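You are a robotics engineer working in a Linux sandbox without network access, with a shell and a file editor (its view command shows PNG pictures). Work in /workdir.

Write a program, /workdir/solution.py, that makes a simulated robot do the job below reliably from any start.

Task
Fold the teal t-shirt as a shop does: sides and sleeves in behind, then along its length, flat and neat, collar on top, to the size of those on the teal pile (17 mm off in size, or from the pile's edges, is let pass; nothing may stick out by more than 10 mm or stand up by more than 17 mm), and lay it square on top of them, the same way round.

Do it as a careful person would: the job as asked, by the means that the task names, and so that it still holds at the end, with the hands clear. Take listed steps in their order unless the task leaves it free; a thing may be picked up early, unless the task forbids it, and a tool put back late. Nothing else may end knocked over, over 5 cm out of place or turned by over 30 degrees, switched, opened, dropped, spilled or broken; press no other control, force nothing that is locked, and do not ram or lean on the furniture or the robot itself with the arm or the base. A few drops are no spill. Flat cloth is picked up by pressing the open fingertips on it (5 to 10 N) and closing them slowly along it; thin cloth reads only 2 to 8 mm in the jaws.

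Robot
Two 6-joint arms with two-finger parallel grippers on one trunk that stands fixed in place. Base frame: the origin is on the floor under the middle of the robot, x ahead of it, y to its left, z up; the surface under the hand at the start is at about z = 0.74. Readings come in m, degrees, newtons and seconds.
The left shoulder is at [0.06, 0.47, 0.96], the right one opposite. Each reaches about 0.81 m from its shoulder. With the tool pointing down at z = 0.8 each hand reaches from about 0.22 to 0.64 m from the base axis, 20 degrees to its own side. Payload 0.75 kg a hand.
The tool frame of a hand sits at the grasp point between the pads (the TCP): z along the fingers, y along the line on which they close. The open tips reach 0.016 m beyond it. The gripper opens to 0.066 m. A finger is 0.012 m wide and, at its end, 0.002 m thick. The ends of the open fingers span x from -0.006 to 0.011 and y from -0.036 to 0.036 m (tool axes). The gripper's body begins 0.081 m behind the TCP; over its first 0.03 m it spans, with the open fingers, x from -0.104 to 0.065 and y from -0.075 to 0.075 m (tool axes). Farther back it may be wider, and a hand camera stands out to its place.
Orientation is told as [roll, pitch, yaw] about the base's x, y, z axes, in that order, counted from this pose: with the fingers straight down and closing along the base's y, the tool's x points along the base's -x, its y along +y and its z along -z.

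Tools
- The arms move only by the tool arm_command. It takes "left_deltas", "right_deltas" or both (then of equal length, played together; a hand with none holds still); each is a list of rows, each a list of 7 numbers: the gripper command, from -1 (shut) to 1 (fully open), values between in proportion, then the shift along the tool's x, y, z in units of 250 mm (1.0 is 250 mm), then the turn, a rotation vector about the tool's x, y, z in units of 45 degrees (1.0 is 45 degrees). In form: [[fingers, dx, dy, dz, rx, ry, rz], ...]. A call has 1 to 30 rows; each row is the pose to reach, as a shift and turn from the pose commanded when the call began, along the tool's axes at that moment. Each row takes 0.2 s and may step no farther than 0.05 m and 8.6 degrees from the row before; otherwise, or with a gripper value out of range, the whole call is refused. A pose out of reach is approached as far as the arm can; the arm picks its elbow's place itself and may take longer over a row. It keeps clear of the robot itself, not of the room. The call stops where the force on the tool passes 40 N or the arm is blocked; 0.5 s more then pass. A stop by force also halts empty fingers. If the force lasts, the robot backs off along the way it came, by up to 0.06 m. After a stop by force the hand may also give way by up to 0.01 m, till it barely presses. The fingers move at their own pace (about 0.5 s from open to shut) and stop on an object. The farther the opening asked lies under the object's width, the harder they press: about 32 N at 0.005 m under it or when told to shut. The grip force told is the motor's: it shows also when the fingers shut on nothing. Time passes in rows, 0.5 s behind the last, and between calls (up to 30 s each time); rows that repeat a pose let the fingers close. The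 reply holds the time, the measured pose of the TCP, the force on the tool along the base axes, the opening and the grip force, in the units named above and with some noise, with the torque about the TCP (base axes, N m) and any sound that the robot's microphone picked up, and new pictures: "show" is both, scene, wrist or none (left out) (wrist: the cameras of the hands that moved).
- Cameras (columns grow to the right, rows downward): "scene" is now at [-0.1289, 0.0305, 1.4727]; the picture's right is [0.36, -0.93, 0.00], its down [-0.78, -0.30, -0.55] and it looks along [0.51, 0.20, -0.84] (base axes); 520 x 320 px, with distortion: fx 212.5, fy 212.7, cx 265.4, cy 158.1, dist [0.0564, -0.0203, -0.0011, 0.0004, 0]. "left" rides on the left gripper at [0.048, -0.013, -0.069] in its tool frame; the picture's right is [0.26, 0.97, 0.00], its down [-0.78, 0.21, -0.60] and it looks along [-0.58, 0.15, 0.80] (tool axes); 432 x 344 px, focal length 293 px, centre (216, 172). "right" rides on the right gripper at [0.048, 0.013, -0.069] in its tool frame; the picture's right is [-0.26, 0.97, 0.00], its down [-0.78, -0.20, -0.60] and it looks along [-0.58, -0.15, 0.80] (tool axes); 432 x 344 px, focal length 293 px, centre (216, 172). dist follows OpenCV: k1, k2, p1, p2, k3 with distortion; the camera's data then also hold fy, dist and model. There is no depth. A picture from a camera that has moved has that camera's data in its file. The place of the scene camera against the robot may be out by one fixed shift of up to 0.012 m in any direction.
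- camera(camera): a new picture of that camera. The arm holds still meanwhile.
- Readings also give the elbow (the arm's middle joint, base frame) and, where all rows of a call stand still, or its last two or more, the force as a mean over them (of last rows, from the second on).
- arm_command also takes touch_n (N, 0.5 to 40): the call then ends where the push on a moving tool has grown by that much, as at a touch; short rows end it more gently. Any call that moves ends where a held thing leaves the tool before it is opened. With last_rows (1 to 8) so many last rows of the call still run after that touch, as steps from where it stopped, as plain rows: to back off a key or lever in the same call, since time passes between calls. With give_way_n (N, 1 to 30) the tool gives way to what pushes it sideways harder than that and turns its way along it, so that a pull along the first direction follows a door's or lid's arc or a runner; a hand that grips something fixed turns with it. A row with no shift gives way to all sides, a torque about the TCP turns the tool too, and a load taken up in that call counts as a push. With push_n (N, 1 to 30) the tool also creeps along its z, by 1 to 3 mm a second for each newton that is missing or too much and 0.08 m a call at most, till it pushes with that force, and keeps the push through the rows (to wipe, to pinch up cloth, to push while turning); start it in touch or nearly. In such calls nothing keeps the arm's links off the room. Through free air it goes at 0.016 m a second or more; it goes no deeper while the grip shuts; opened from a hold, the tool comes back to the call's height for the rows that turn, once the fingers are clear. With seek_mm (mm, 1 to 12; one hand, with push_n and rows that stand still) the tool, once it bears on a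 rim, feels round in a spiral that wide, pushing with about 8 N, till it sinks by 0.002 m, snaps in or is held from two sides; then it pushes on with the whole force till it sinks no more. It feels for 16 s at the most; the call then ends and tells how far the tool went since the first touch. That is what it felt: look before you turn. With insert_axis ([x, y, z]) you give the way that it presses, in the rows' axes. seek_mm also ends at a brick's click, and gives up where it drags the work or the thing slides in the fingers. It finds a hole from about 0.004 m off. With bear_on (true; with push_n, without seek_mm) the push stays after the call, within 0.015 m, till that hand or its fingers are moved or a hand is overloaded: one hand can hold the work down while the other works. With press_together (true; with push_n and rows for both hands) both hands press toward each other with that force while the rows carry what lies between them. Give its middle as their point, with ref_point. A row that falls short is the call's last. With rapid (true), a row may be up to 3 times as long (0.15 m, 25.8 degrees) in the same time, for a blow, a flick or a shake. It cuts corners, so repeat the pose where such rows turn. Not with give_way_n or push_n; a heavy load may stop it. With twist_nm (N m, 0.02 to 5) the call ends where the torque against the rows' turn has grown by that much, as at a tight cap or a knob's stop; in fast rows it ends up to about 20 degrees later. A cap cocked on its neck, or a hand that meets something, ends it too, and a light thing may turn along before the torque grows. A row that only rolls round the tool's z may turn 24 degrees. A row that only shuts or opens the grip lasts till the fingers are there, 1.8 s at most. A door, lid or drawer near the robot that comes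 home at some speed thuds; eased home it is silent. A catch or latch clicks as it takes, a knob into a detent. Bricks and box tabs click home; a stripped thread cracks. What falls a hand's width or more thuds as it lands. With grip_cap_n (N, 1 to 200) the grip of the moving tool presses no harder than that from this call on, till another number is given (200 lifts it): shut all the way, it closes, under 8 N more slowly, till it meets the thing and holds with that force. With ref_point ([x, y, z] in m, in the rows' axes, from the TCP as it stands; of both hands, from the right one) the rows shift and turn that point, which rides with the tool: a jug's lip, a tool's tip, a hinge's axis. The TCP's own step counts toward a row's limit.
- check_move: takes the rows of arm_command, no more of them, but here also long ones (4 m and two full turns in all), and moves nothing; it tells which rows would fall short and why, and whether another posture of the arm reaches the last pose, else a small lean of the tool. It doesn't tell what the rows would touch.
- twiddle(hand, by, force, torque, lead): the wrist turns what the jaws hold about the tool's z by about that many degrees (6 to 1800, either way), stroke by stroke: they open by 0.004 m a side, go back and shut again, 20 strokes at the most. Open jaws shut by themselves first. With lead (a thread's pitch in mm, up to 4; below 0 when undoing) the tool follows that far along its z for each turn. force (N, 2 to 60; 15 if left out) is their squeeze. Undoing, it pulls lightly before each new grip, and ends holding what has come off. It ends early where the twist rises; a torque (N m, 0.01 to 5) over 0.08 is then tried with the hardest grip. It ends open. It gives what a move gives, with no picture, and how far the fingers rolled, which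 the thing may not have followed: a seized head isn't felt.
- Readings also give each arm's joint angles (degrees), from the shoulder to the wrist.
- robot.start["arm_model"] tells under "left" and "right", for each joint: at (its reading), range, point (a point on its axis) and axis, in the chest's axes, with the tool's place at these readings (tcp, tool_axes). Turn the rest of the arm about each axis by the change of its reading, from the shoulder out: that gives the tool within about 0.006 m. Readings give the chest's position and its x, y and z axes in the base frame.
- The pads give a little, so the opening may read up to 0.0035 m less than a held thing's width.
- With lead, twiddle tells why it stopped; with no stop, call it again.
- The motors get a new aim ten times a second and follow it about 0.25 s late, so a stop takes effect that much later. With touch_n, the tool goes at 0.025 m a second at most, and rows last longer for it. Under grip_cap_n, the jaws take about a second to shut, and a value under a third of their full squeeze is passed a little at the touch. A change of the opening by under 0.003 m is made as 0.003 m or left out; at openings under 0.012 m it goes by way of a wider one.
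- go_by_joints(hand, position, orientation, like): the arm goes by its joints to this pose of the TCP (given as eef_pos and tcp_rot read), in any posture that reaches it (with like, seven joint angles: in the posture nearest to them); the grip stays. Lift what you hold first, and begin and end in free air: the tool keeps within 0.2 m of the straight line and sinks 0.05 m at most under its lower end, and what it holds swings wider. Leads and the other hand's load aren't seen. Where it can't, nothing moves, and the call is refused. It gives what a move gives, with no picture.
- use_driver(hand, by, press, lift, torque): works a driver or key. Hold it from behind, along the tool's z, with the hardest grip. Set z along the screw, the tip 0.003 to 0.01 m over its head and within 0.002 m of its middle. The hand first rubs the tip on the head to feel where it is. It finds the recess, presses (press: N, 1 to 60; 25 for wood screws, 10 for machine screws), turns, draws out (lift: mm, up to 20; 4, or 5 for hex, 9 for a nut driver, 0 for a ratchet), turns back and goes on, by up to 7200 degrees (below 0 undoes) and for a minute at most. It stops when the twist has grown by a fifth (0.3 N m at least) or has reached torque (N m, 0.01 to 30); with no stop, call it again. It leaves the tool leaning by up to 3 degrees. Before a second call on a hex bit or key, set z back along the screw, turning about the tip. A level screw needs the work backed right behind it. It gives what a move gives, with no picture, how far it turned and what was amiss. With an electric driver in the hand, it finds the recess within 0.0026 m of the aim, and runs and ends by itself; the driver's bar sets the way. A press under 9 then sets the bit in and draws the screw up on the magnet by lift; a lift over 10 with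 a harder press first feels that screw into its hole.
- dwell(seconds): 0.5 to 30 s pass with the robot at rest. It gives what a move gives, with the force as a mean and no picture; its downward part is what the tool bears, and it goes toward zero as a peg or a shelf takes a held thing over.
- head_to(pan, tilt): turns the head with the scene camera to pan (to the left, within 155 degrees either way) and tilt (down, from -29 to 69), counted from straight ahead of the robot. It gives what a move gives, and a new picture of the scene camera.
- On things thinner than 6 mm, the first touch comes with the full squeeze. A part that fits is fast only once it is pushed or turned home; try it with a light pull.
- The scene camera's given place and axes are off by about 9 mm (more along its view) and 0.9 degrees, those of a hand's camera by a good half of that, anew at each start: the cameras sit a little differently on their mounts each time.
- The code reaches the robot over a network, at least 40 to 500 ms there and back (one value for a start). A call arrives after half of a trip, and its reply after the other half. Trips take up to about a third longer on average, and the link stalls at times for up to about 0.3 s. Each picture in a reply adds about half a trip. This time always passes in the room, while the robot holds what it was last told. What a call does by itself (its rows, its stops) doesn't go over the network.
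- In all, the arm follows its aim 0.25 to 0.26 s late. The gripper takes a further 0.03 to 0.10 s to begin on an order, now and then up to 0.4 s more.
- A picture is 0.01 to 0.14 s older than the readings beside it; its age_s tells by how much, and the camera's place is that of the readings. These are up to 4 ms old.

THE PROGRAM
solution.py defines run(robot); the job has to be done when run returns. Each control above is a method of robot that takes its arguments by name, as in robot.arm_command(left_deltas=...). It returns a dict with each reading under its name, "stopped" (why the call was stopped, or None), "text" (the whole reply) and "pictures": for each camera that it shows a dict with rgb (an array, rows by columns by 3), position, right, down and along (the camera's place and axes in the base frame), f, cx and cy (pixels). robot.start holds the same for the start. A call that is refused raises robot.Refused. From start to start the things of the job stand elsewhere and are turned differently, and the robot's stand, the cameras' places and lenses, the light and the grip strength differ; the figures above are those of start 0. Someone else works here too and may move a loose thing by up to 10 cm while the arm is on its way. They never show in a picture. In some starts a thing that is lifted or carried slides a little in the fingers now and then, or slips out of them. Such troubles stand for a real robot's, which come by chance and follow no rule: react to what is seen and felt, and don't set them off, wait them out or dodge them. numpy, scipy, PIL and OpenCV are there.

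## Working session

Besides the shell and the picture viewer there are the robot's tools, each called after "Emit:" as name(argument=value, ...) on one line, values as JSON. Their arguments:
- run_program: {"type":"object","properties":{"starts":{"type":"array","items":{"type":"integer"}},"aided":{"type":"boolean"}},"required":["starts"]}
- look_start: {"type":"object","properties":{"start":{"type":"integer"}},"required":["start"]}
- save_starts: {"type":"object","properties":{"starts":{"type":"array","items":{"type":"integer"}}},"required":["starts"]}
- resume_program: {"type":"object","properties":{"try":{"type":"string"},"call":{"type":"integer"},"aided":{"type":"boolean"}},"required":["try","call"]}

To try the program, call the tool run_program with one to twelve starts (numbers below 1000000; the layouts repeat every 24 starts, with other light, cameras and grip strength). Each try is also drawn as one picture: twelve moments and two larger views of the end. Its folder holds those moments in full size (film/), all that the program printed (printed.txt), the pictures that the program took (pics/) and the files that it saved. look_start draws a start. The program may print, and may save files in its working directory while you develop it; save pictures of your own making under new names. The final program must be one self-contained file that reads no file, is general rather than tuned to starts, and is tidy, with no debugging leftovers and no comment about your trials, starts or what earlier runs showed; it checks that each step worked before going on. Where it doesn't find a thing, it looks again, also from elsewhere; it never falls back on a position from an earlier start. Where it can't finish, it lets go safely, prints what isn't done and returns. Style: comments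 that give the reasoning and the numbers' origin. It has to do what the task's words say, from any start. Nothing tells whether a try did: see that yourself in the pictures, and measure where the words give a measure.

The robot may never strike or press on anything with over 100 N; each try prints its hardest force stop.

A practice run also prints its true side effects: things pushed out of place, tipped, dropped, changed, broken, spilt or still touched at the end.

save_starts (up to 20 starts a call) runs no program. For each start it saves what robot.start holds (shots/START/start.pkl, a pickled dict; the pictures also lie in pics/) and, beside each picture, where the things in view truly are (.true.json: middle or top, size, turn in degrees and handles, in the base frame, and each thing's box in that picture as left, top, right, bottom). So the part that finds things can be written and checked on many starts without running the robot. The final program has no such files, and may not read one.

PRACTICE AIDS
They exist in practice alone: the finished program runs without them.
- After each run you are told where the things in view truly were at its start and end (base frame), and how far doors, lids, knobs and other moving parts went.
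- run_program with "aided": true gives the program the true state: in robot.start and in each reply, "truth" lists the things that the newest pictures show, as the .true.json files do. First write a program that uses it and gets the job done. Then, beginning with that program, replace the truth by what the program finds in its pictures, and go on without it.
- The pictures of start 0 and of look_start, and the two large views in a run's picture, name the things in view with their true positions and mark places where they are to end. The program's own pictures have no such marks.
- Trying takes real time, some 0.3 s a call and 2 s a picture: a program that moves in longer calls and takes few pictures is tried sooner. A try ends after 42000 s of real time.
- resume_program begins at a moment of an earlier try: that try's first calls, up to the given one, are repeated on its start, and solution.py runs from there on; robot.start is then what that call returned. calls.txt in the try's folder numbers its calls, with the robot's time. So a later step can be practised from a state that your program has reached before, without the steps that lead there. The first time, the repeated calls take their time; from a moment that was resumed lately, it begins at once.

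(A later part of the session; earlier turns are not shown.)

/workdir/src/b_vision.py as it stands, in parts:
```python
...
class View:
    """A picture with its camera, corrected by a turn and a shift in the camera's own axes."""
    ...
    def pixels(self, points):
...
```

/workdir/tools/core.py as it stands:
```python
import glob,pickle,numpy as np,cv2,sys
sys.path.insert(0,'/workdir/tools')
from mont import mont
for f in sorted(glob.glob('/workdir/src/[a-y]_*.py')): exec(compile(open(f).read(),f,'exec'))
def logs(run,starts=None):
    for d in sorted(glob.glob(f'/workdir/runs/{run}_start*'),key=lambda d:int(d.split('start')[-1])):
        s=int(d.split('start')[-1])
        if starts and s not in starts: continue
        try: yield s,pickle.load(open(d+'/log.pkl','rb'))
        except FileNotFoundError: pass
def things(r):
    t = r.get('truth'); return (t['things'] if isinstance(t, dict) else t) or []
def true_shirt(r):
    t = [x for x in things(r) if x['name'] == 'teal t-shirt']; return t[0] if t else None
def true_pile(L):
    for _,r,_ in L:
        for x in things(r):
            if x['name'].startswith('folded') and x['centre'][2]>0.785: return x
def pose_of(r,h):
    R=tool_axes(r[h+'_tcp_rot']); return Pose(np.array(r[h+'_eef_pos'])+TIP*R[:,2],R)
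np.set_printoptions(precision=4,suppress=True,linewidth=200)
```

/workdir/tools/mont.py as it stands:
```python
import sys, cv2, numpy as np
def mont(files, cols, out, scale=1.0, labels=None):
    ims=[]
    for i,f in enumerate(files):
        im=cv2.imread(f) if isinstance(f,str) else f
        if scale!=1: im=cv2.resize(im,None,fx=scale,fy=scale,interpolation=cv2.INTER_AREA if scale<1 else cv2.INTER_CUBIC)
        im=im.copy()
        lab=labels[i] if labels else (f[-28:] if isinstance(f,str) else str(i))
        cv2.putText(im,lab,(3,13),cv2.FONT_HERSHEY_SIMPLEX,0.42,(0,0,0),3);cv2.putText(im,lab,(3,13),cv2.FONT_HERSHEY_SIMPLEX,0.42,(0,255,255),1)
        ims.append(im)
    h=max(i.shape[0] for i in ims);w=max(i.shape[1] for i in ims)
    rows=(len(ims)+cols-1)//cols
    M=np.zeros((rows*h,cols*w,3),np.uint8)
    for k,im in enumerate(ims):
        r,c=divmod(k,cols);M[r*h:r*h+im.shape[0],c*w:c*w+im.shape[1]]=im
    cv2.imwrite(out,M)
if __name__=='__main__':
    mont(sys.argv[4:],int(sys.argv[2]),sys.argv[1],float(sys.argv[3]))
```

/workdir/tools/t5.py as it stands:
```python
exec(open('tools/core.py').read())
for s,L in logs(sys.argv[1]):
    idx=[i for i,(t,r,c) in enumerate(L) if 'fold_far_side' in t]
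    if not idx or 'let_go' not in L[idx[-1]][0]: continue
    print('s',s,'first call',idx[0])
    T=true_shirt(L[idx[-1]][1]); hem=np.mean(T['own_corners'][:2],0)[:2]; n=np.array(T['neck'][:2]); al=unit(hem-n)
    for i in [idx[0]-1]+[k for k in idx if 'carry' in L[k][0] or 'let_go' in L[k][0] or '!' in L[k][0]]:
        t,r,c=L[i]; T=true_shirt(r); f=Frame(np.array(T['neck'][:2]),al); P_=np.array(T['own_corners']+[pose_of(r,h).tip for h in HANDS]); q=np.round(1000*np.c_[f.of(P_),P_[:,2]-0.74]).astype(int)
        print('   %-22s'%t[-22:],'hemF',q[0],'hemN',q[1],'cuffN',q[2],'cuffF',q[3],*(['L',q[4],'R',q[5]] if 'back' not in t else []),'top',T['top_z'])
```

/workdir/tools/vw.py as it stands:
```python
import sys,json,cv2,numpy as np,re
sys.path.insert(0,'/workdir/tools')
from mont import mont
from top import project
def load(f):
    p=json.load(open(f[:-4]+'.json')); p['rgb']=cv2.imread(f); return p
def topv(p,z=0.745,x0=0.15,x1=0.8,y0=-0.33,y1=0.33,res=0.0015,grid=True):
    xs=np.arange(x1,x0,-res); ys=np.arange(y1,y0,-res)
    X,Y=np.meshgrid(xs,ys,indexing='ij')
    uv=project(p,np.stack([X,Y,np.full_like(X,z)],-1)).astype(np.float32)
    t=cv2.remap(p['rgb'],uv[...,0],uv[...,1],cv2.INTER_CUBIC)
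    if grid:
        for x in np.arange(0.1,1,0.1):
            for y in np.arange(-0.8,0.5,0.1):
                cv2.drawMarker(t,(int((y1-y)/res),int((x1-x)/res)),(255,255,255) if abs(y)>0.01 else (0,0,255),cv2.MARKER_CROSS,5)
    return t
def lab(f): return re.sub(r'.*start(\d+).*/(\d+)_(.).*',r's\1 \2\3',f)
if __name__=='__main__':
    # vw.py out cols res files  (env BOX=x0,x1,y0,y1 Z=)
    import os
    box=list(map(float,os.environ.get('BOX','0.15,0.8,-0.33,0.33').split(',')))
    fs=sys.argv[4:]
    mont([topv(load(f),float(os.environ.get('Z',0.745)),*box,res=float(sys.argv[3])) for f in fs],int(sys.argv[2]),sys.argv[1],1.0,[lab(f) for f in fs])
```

View /workdir/v/a.png

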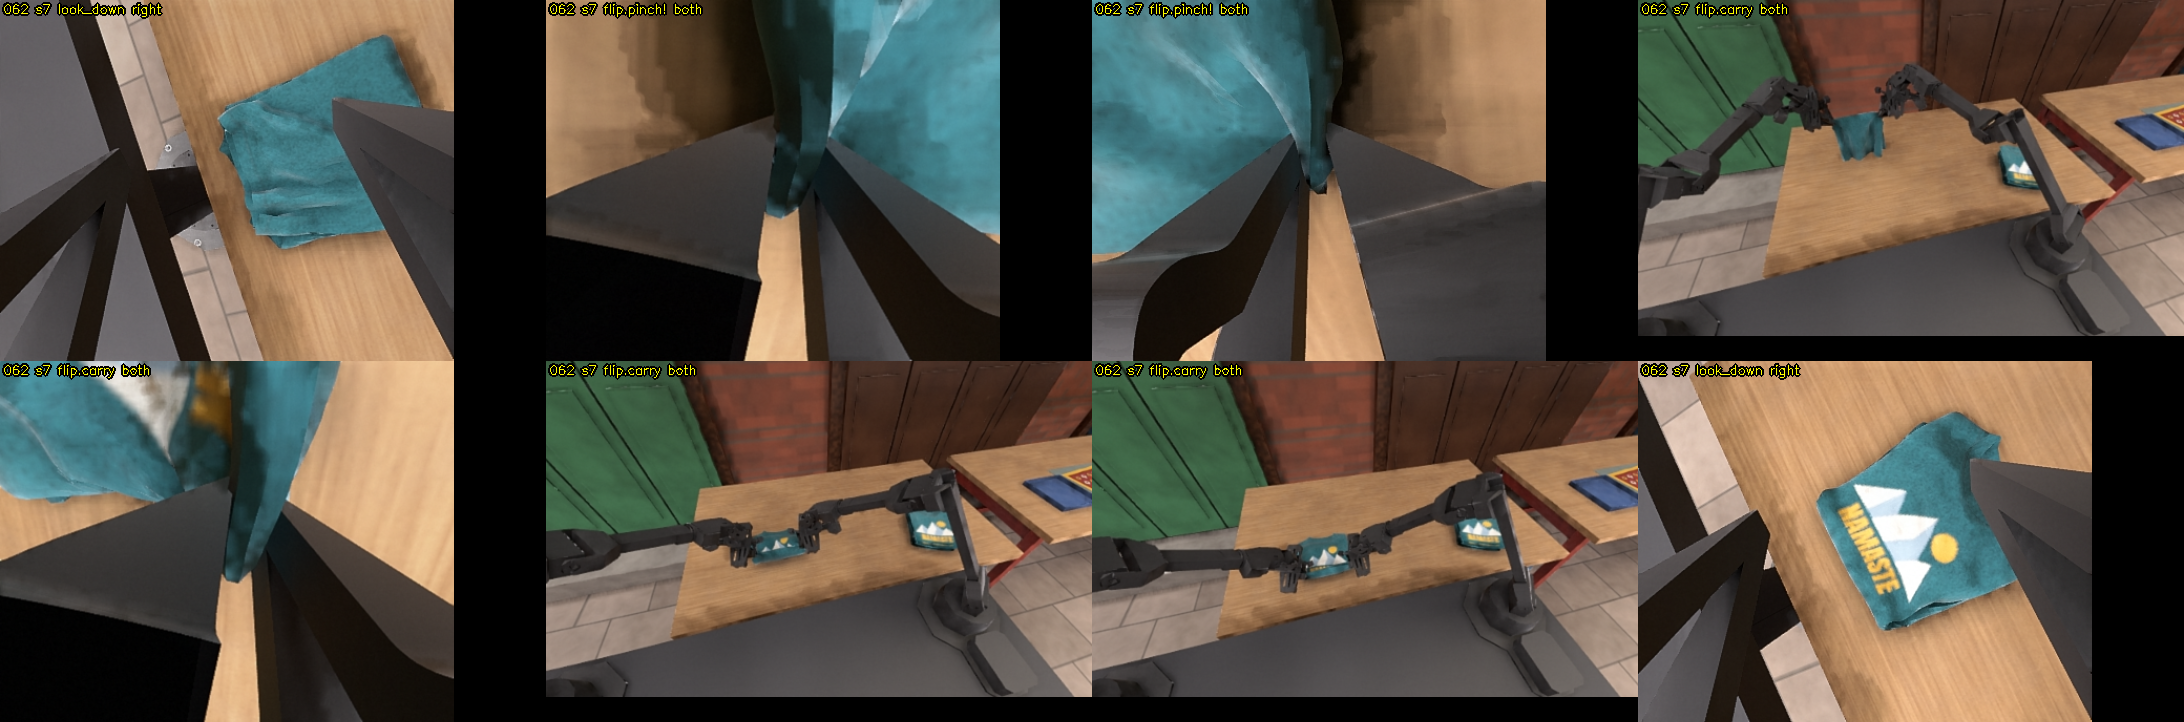

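```bash
cd /workdir && cat > tools/zoom.py <<'E'
# zoom.py RUN [cx cy]: last wrist picture and last scene picture of a run, enlarged round the shirt
exec(open('tools/core.py').read())
ims=[]
for run in sys.argv[1].split(','):
  for s,L in logs(run):
    T=[true_shirt(r) for _,r,_ in L if true_shirt(r)][-1]; c=np.array(T['centre'])
    print(run,s,'size',T.get('size'),'top',T['top_z'],'corners',T.get('corners'))
    for cam,R in (('right',120),('scene',45)):
        ps=[r['pictures'][cam] for _,r,_ in L if cam in (r.get('pictures') or {})]
        p=ps[-1]; u,v=View(p).pixels(c)
        M=np.array([[280/R,0,280-u*280/R],[0,280/R,280-v*280/R]]); ims.append(cv2.warpAffine(np.ascontiguousarray(p['rgb'][...,::-1]),M,(560,560),flags=cv2.INTER_CUBIC))
mont(ims,min(len(ims),4),'v/a.png',1.0,['']*len(ims))
E
python3 tools/zoom.py 062
```

```text
062 7 size None top 0.78 corners [[0.336, 0.088, 0.761], [0.351, -0.095, 0.761], [0.533, -0.096, 0.752], [0.529, 0.109, 0.742]]
```

View /workdir/v/a.png

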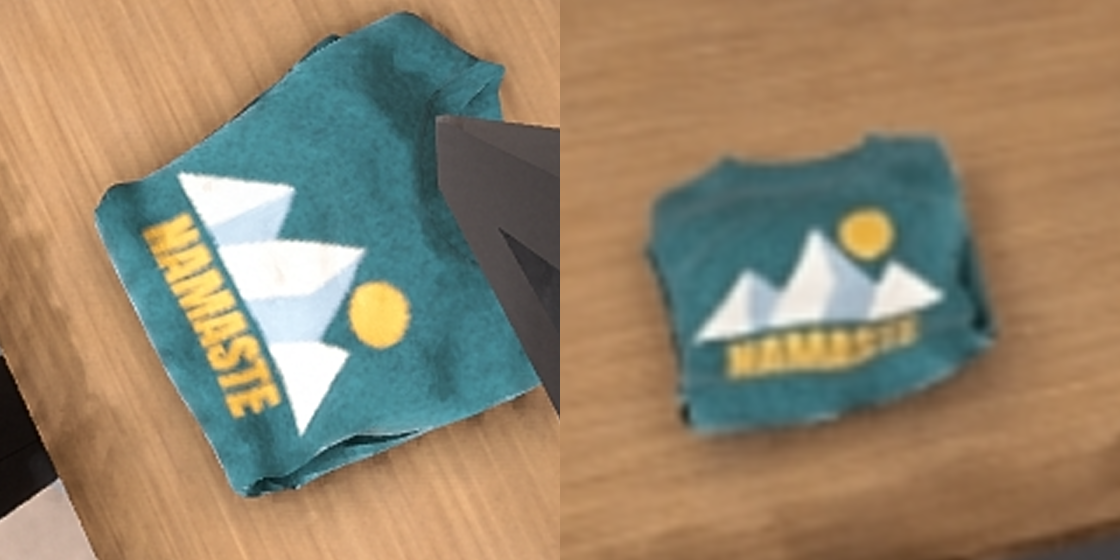

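```bash
cd /workdir && python3 tools/seq.py v/a.png 3 1.9 'r:look_down:0,l:fold_far_side.pinch!,l:fold_far_side.carry,l:fold_length.carry:0,r:fold_length.carry:1' 057; python3 tools/t5.py 058 2>&1 | tail -5
```

```text
   .press.stand_back both hemF [419 180   2] hemN [420 -28  18] cuffN [87 40 14] cuffF [ 88 241   1] top 0.764
   d_far_side.pinch! both hemF [408 176   8] hemN [420 -13  16] cuffN [88 41 14] cuffF [ 82 239   3] L [106 243   3] R [397 176   0] top 0.764
   ld_far_side.carry both hemF [414  39  49] hemN [416 -19  16] cuffN [87 37 14] cuffF [87 30 77] L [108  17  71] R [402  40  41] top 0.82
   ld_far_side.carry both hemF [415  18  23] hemN [415 -21  16] cuffN [88 35 16] cuffF [ 96 -27  38] L [116 -41  31] R [403  19  16] top 0.781
   let_go.stand_back both hemF [415  21  13] hemN [415 -21  16] cuffN [88 37 13] cuffF [ 95 -37  35] top 0.775
```

View /workdir/v/a.png

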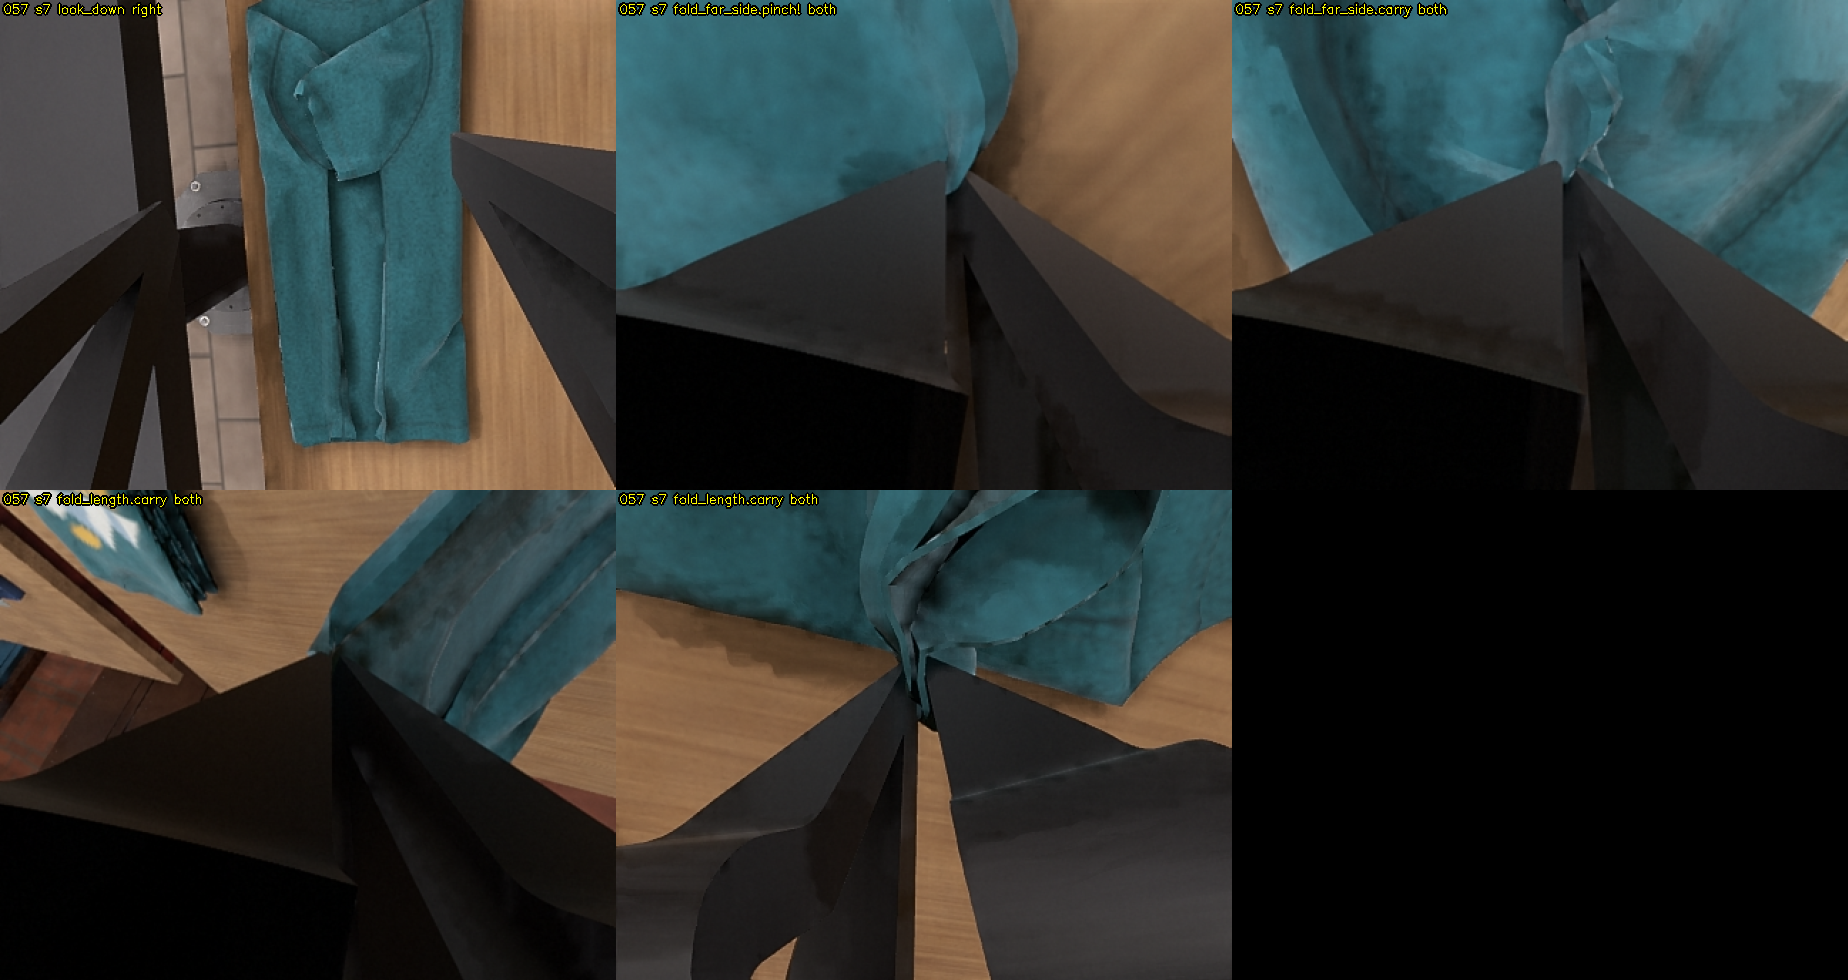

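```bash
cd /workdir && ls && wc -l src/*.py && cat src/a_base.py
```

```text
__pycache__
build.sh
exp
log.txt
pics
runs
shots
solution.py
src
src_old44
start0
tools
v
  198 src/a_base.py
  155 src/b_vision.py
  529 src/c_job.py
   79 src/z_dev.py
  961 total
"""Folds the teal t-shirt and lays it on the teal pile."""
import math
from collections import namedtuple

import cv2
import numpy as np
from scipy.optimize import least_squares
from scipy.spatial.transform import Rotation
from scipy.stats import siegelslopes

HANDS = ('left', 'right')
SIDE = {'left': 1, 'right': -1}
SHOULDER = {hand: np.array([0.06, 0.47 * SIDE[hand], 0.96]) for hand in HANDS}
TABLE = 0.74
TIP = 0.016          # the fingertips reach this far beyond the TCP
OPEN = 0.066
UP = np.array([0.0, 0.0, 1.0])

# Where a hand is to be: its fingertips, its tool axes and its opening (None keeps it).
Pose = namedtuple('Pose', 'tip axes gap', defaults=[None])


class Trouble(Exception):
    """A step did not work."""


# ---------------------------------------------------------------- geometry

def unit(v):
    return v / np.linalg.norm(v)


def heading(v):
    return math.degrees(math.atan2(v[1], v[0]))


def direction(degrees):
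    return np.array([math.cos(math.radians(degrees)), math.sin(math.radians(degrees))])


def left_of(v):
    return np.array([-v[1], v[0]])


def wrap(degrees):
    return (degrees + 180) % 360 - 180


def over(xy, height):
    """The point at this height over the table."""
    return np.array([xy[0], xy[1], TABLE + height])


def tool_axes(roll_pitch_yaw):
    return Rotation.from_euler('xyz', roll_pitch_yaw, degrees=True).as_matrix() @ np.diag([-1.0, 1.0, -1.0])


def leaned(axes, toward, degrees):
    """The same tool with its wrist leaning toward a level direction."""
    return Rotation.from_rotvec(np.append(left_of(toward), 0) * math.radians(degrees)).as_matrix() @ axes


def pitched(yaw, degrees=0.0):
    """Fingers pointing down and this far ahead; the two fingertips stay level."""
    return leaned(tool_axes([0, 0, yaw]), -direction(yaw), degrees)


def bearing(hand, point):
    return heading(np.asarray(point)[:2] - SHOULDER[hand][:2])


def posture(hand, tip, axes):
    """The span from shoulder to wrist (m), the shoulder's dip, the wrist's bend and the last joint's twist.

    From the arm model: the wrist lies 0.2 m behind the TCP, the upper arm is 0.306 m long and
    cranked by 11.3 degrees, and the forearm is 0.3 m long.
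    """
    wrist = tip - (0.2 + TIP) * axes[:, 2] - SHOULDER[hand]
    span = np.linalg.norm(wrist)
    dip = math.acos(wrist[2] / span) - math.acos(min(1.0, (0.3058 ** 2 + span ** 2 - 0.3 ** 2) / (2 * 0.3058 * span)))
    forearm = unit(wrist - 0.3058 * np.append(math.sin(dip) * unit(wrist[:2]), math.cos(dip)))
    hinge = np.cross(forearm, axes[:, 2])
    return (span, math.degrees(dip) - 11.3, math.degrees(math.acos(np.clip(forearm @ axes[:, 2], -1, 1))),
            math.degrees(math.atan2(hinge @ axes[:, 0], hinge @ axes[:, 1])))


def twist(hand, pose):
    return posture(hand, pose.tip, pose.axes)[3]


def slack(hand, tip, axes):
    """How far a pose is inside the arm's reach (m; a degree at a joint counts as a millimetre).

    The shoulder dips by 70 degrees and the wrist bends by 126; 3 degrees of each are kept in hand.
    """
    span, dip, bend, _ = posture(hand, tip, axes)
    return min(0.6 - span, 0.001 * (67 - dip), 0.001 * (123 - bend))


def reaching(hand, tip, axes, least=0.0, gap=None):
    """The pose with the least lean toward the hand's shoulder that is within reach."""
    tip = np.asarray(tip, float)
    back = -direction(bearing(hand, tip))
    # Of the poses that reach, max takes the first.
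    return max((Pose(tip, leaned(axes, back, lean), gap) for lean in np.arange(least, 80, 2.0)),
               key=lambda pose: min(slack(hand, tip, pose.axes), 0.004))


def level(hand, tip, yaw, least=0.0):
    """Tool axes that reach with the least pitch, so that both fingertips touch down together."""
    sign = 1 if abs(wrap(bearing(hand, tip) - yaw)) <= 90 else -1
    # Pressing aims some 15 mm beyond the table; of the pitches that reach there, max takes the first.
    return max((pitched(yaw, sign * pitch) for pitch in np.arange(least, 52, 2.0)),
               key=lambda axes: min(slack(hand, tip + 0.015 * axes[:, 2], axes), 0.002))


# ---------------------------------------------------------------- motion

class Arms:
    """Moves the hands along lines between poses and keeps the newest readings."""

    def __init__(self, robot):
        self.robot = robot
        self.reading = robot.start
        self.aim = {hand: self.pose(hand)._replace(gap=OPEN) for hand in HANDS}

    def pose(self, hand):
        axes = tool_axes(self.reading[hand + '_tcp_rot'])
        return Pose(np.array(self.reading[hand + '_eef_pos']) + TIP * axes[:, 2], axes)

    def tip(self, hand):
        return self.pose(hand).tip

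    def holds(self, hand):
        """Shut on nothing the jaws read 0; cloth reads from 1 mm, a big wad still under 20 mm."""
        return 0.0008 < self.reading[hand + '_finger_gap'] < 0.02

    def move(self, *stations, step=0.048, turn=8.4, **options):
        """Goes through the stations, each {hand: Pose}, by at most step (m) and turn (degrees) a row."""
        hands = list(stations[0])
        rows = {hand: [self.aim[hand]] for hand in hands}
        for station in stations:
            legs = {hand: self._leg(hand, rows[hand][-1], station[hand]) for hand in hands}
            count = max(1, *(math.ceil(max(length / step, angle / turn)) for length, angle, _ in legs.values()))
            for hand in hands:
                rows[hand] += [legs[hand][2](i / count) for i in range(1, count + 1)]
        show = options.pop('show', 'none')
        total = len(rows[hands[0]]) - 1
        # A call takes 30 rows; the fast turns of free moves are kept under half a turn a call.
        most = 30 if 'push_n' in options else 21
        for first in range(0, total, most):
            last = min(first + most, total)
            deltas = {hand + '_deltas': [self._row(rows[hand][first], pose) for pose in rows[hand][first + 1:last + 1]]
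                      for hand in hands}
            self.reading = self.robot.arm_command(**deltas, **options, show=show if last == total else 'none')
            cut_short = self.reading['stopped'] or 'out of reach' in self.reading['text']
            for hand in hands:
                self.aim[hand] = rows[hand][last]
                if cut_short or 'push_n' in options:
                    # Such a call ends elsewhere than its rows say, and the next one counts from there.
                    self.aim[hand] = self.pose(hand)._replace(gap=self.aim[hand].gap)
            if cut_short:
                return False
        return True

    def free(self, hand, pose):
        """Gets a hand that was stopped back to a pose in free air: up and open first, then by its joints."""
        stuck = self.pose(hand)
        self.move({hand: Pose(stuck.tip - 0.03 * stuck.axes[:, 2] + 0.08 * UP, stuck.axes, OPEN)})
        angles = Rotation.from_matrix(pose.axes @ np.diag([-1.0, 1.0, -1.0])).as_euler('xyz', degrees=True)
        self.reading = self.robot.go_by_joints(hand=hand, position=(pose.tip - TIP * pose.axes[:, 2]).tolist(),
                                               orientation=angles.tolist(), like=[0, 0, 0, 90, 0, 60, 0])
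        self.aim[hand] = pose
        if self.reading['stopped']:
            raise Trouble('a hand is stuck')

    @staticmethod
    def _leg(hand, start, end):
        """Length, turn and course of the straight way of the TCP between two poses."""
        begin = start.tip - TIP * start.axes[:, 2]
        shift = end.tip - TIP * end.axes[:, 2] - begin
        spin = Rotation.from_matrix(start.axes.T @ end.axes).as_rotvec()
        turn = twist(hand, start) - twist(hand, end) + bearing(hand, end.tip) - bearing(hand, start.tip)
        if abs(turn) > 120 and turn * (start.axes @ spin)[2] < 0:
            spin *= 1 - 2 * math.pi / np.linalg.norm(spin)      # the short way round would pass the joint's end
        opening = 0.0 if end.gap is None else end.gap - start.gap

        def at(share):
            axes = start.axes @ Rotation.from_rotvec(spin * share).as_matrix()
            return Pose(begin + shift * share + TIP * axes[:, 2], axes, start.gap + opening * share)
        return np.linalg.norm(shift), math.degrees(np.linalg.norm(spin)), at

    @staticmethod
    def _row(origin, pose):
        shift = origin.axes.T @ (pose.tip - origin.tip - TIP * (pose.axes - origin.axes)[:, 2])
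        spin = Rotation.from_matrix(origin.axes.T @ pose.axes).as_rotvec(degrees=True)
        return [float(v) for v in (np.clip(2 * pose.gap / OPEN - 1, -1, 1), *(shift / 0.25), *(spin / 45))]
```

```bash
cd /workdir && cat src/b_vision.py
```

```text
# ---------------------------------------------------------------- pictures

class View:
    """A picture with its camera, corrected by a turn and a shift in the camera's own axes."""

    def __init__(self, picture, correction=np.zeros(6)):
        self.picture = picture
        self.rgb = np.asarray(picture['rgb'], np.float32)
        axes = np.column_stack([picture['right'], picture['down'], picture['along']])
        self.eye = np.array(picture['position']) + axes @ correction[3:]
        self.axes = axes @ Rotation.from_rotvec(correction[:3]).as_matrix()

    def pixels(self, points):
        p = self.picture
        local = (points - self.eye) @ self.axes
        depth = np.maximum(local[..., 2], 1e-3)
        x, y = np.clip(local[..., 0] / depth, -2, 2), np.clip(local[..., 1] / depth, -2, 2)
        k1, k2, p1, p2, k3 = p.get('dist', (0, 0, 0, 0, 0))
        r2 = x * x + y * y
        radial = np.maximum(1 + r2 * (k1 + r2 * (k2 + r2 * k3)), 0.8)
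        u = x * radial + 2 * p1 * x * y + p2 * (r2 + 2 * x * x)
        v = y * radial + 2 * p2 * x * y + p1 * (r2 + 2 * y * y)
        return np.stack([u * p['f'] + p['cx'], v * p.get('fy', p['f']) + p['cy']], -1)

    def colours(self, grid, height):
        """The picture laid out on a grid of (x, y) places at this height; black where it ends."""
        points = np.concatenate([grid, np.full(grid.shape[:2] + (1,), TABLE + height)], -1)
        at = self.pixels(points).astype(np.float32)
        return cv2.remap(self.rgb, at[..., 0], at[..., 1], cv2.INTER_LINEAR)

    def patches(self, grid, height, without=None):
        """The outlines of the teal patches on a grid, as (x, y) points, largest first.

        What the solid with the corners `without` covers in the picture is left out.
        """
        cell = grid[1, 0, 0] - grid[0, 0, 0]
        teal = tealness(self.colours(grid, height))
        if without is not None:
            rays = without - self.eye
            cover = self.eye[:2] + rays[:, :2] * ((TABLE + height - self.eye[2]) / rays[:, 2:])
            cells = np.round((cover - grid[0, 0]) / cell).astype(np.int32)[:, ::-1]
            cv2.fillConvexPoly(teal, cv2.convexHull(np.ascontiguousarray(cells)), -1.0)
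        sure = cv2.morphologyEx((teal > 0.07).astype(np.uint8), cv2.MORPH_OPEN, np.ones((3, 3)))
        # The edge lies half way from wood to cloth; the grey robot does too, so only next to sure cloth.
        mask = (cv2.dilate(sure, np.ones((5, 5))) > 0) & (teal > -0.03)
        contours, _ = cv2.findContours(mask.astype(np.uint8), cv2.RETR_EXTERNAL, cv2.CHAIN_APPROX_NONE)
        contours = sorted(contours, key=cv2.contourArea, reverse=True)
        return [grid[c[:, 0, 1], c[:, 0, 0]] for c in contours if cv2.contourArea(c) * cell ** 2 > 1e-4]


def grid_round(centre, reach, cell):
    """Places (x, y) in rows and columns, out to reach on each side of centre."""
    xs, ys = (np.arange(c - r, c + r, cell) for c, r in zip(centre, np.broadcast_to(reach, 2)))
    return np.stack(np.meshgrid(xs, ys, indexing='ij'), -1)


def tealness(rgb):
    """About +0.2 on the cloth, -0.25 on wood and 0 on the robot, in light and in shadow."""
    return (np.minimum(rgb[..., 1], rgb[..., 2]) - rgb[..., 0]) / (rgb.sum(-1) + 10)


def area(outline):
    return cv2.contourArea(cv2.convexHull(outline.astype(np.float32)))


def farthest(points, way, band=0.002):
    """The middle of the points that lie farthest along a direction."""
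    along = points @ way
    return points[along >= along.max() - band].mean(0)


def edge(outline, outward, middle, reach):
    """A point on the outline's straight edge and its normal, from the stretch within reach of middle."""
    along = left_of(outward)
    places = (outline - middle) @ along
    rim = [farthest(outline[near], outward, 0.001) for near in
           (np.abs(places - place) < 0.003 for place in np.arange(-reach, reach, 0.005)) if near.any()]
    if len(rim) < 8:
        raise Trouble('an edge of the shirt is not in view')
    x, y = ((np.array(rim) - middle) @ np.column_stack([along, outward])).T
    slope, offset = siegelslopes(y, x)          # by medians first, so a hand before the edge does no harm
    close = np.abs(y - offset - slope * x) <= max(0.005, np.median(np.abs(y - offset - slope * x)))
    slope, offset = np.polyfit(x[close], y[close], 1)
    return middle + offset * outward, unit(outward - slope * along)


def white_hills(view, outline, height):
    """The places (4 mm2 each) of each print of white hills, 55 cm2 in size, that lies within an outline."""
    grid = grid_round((outline.min(0) + outline.max(0)) / 2, np.ptp(outline, axis=0) / 2 + 0.05, 0.002)
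    inside = np.zeros(grid.shape[:2], np.uint8)
    cells = np.round((outline - grid[0, 0]) / 0.002).astype(np.int32)[:, ::-1]
    cv2.fillConvexPoly(inside, cv2.convexHull(np.ascontiguousarray(cells)), 1)
    rgb = view.colours(grid, height)
    # In blue light the white is twice as bright as the cloth, the wood and the print's yellow.
    cloth, white = np.percentile(rgb[inside > 0, 2], (50, 97))
    _, labels = cv2.connectedComponents((rgb[..., 2] > (cloth + white) / 2).astype(np.uint8))
    sizes = np.bincount(labels[inside > 0])
    found = [grid[(labels == label) & (tealness(rgb) < 0.09)] for label in np.flatnonzero(sizes > 600) if label]
    return [hills for hills in found if 800 < len(hills) < 2000]


def visible_tip(pose):
    """The last 5 mm of the fingers are too thin for the scene camera; their middle lies at tool x = 2.5 mm."""
    return pose.tip + pose.axes @ np.array([0.0025, 0.0, -0.005])


def fingertip_pixel(view, empty, pose):
    """Where the shut fingers end in a scene picture, or None; empty is that picture without the hands."""
    expected, behind = view.pixels(np.array([visible_tip(pose), pose.tip - 0.03 * pose.axes[:, 2]]))
    pointing = unit(expected - behind)
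    offsets = np.stack(np.meshgrid(*[np.arange(-16, 16, 0.2)] * 2), -1)
    at = (expected + offsets).astype(np.float32)
    now, before = (cv2.remap(v.rgb, at[..., 0], at[..., 1], cv2.INTER_LINEAR) for v in (view, empty))
    if np.mean(tealness(before) < -0.05) < 0.9:
        return None
    ratio = now[..., 0] / (before[..., 0] + 1)
    # Half way from the wood's brightness to the black fingers'.
    dark = ratio < (np.percentile(ratio, 75) + np.percentile(ratio, 3)) / 2
    count, labels, stats, _ = cv2.connectedComponentsWithStats(dark.astype(np.uint8))
    if count < 2 or np.percentile(ratio, 3) > 0.55:
        return None
    end = farthest(offsets[labels == 1 + np.argmax(stats[1:, cv2.CC_STAT_AREA])], pointing, 0.8)
    return expected + end if np.abs(end).max() < 13 else None


def scene_correction(picture, tips, pixels):
    """The camera's turn and shift that bring the fingertips to their pixels.

    The residuals are weighed by what is stated of them: the arms read to about a pixel, and the
    camera is off by about 0.9 degrees and, with its fixed shift, by about 12 mm.
    """
    spread = np.array([math.radians(0.7)] * 3 + [0.009] * 3)

    def residuals(scaled):
        return np.append(View(picture, scaled * spread).pixels(tips) - pixels, scaled)
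    return least_squares(residuals, np.zeros(6), loss='soft_l1', f_scale=2.0).x * spread


def wrist_correction(pictures, pose):
    """The hand camera's shift across its view that puts the shut fingertips at their peak in its pictures."""
    # The fingers ride with the camera, so they alone are dark in every picture.
    bright = cv2.GaussianBlur(np.max([np.asarray(p['rgb'], np.float32).max(-1) for p in pictures], 0), (0, 0), 1.0)
    view = View(pictures[-1])
    peak = pose.tip + 0.0085 * pose.axes[:, 0]      # the corner of the fingers' end that faces the camera
    expected = view.pixels(peak)
    u, v = np.round(expected).astype(int)
    window = bright[v - 60:v + 70, u - 70:u + 70].astype(np.uint8)
    dark = cv2.threshold(window, 0, 1, cv2.THRESH_BINARY_INV | cv2.THRESH_OTSU)[1]
    _, labels, stats, _ = cv2.connectedComponentsWithStats(dark)
    rows, columns = np.nonzero(labels == 1 + np.argmax(stats[1:, cv2.CC_STAT_AREA]))
    found = farthest(np.column_stack([columns + u - 70, rows + v - 60]), np.array([0, -1]), 2)
    depth = (peak - view.eye) @ view.axes[:, 2]
    return np.array([0, 0, 0, *((expected - found) * depth / view.picture['f']), 0])
```

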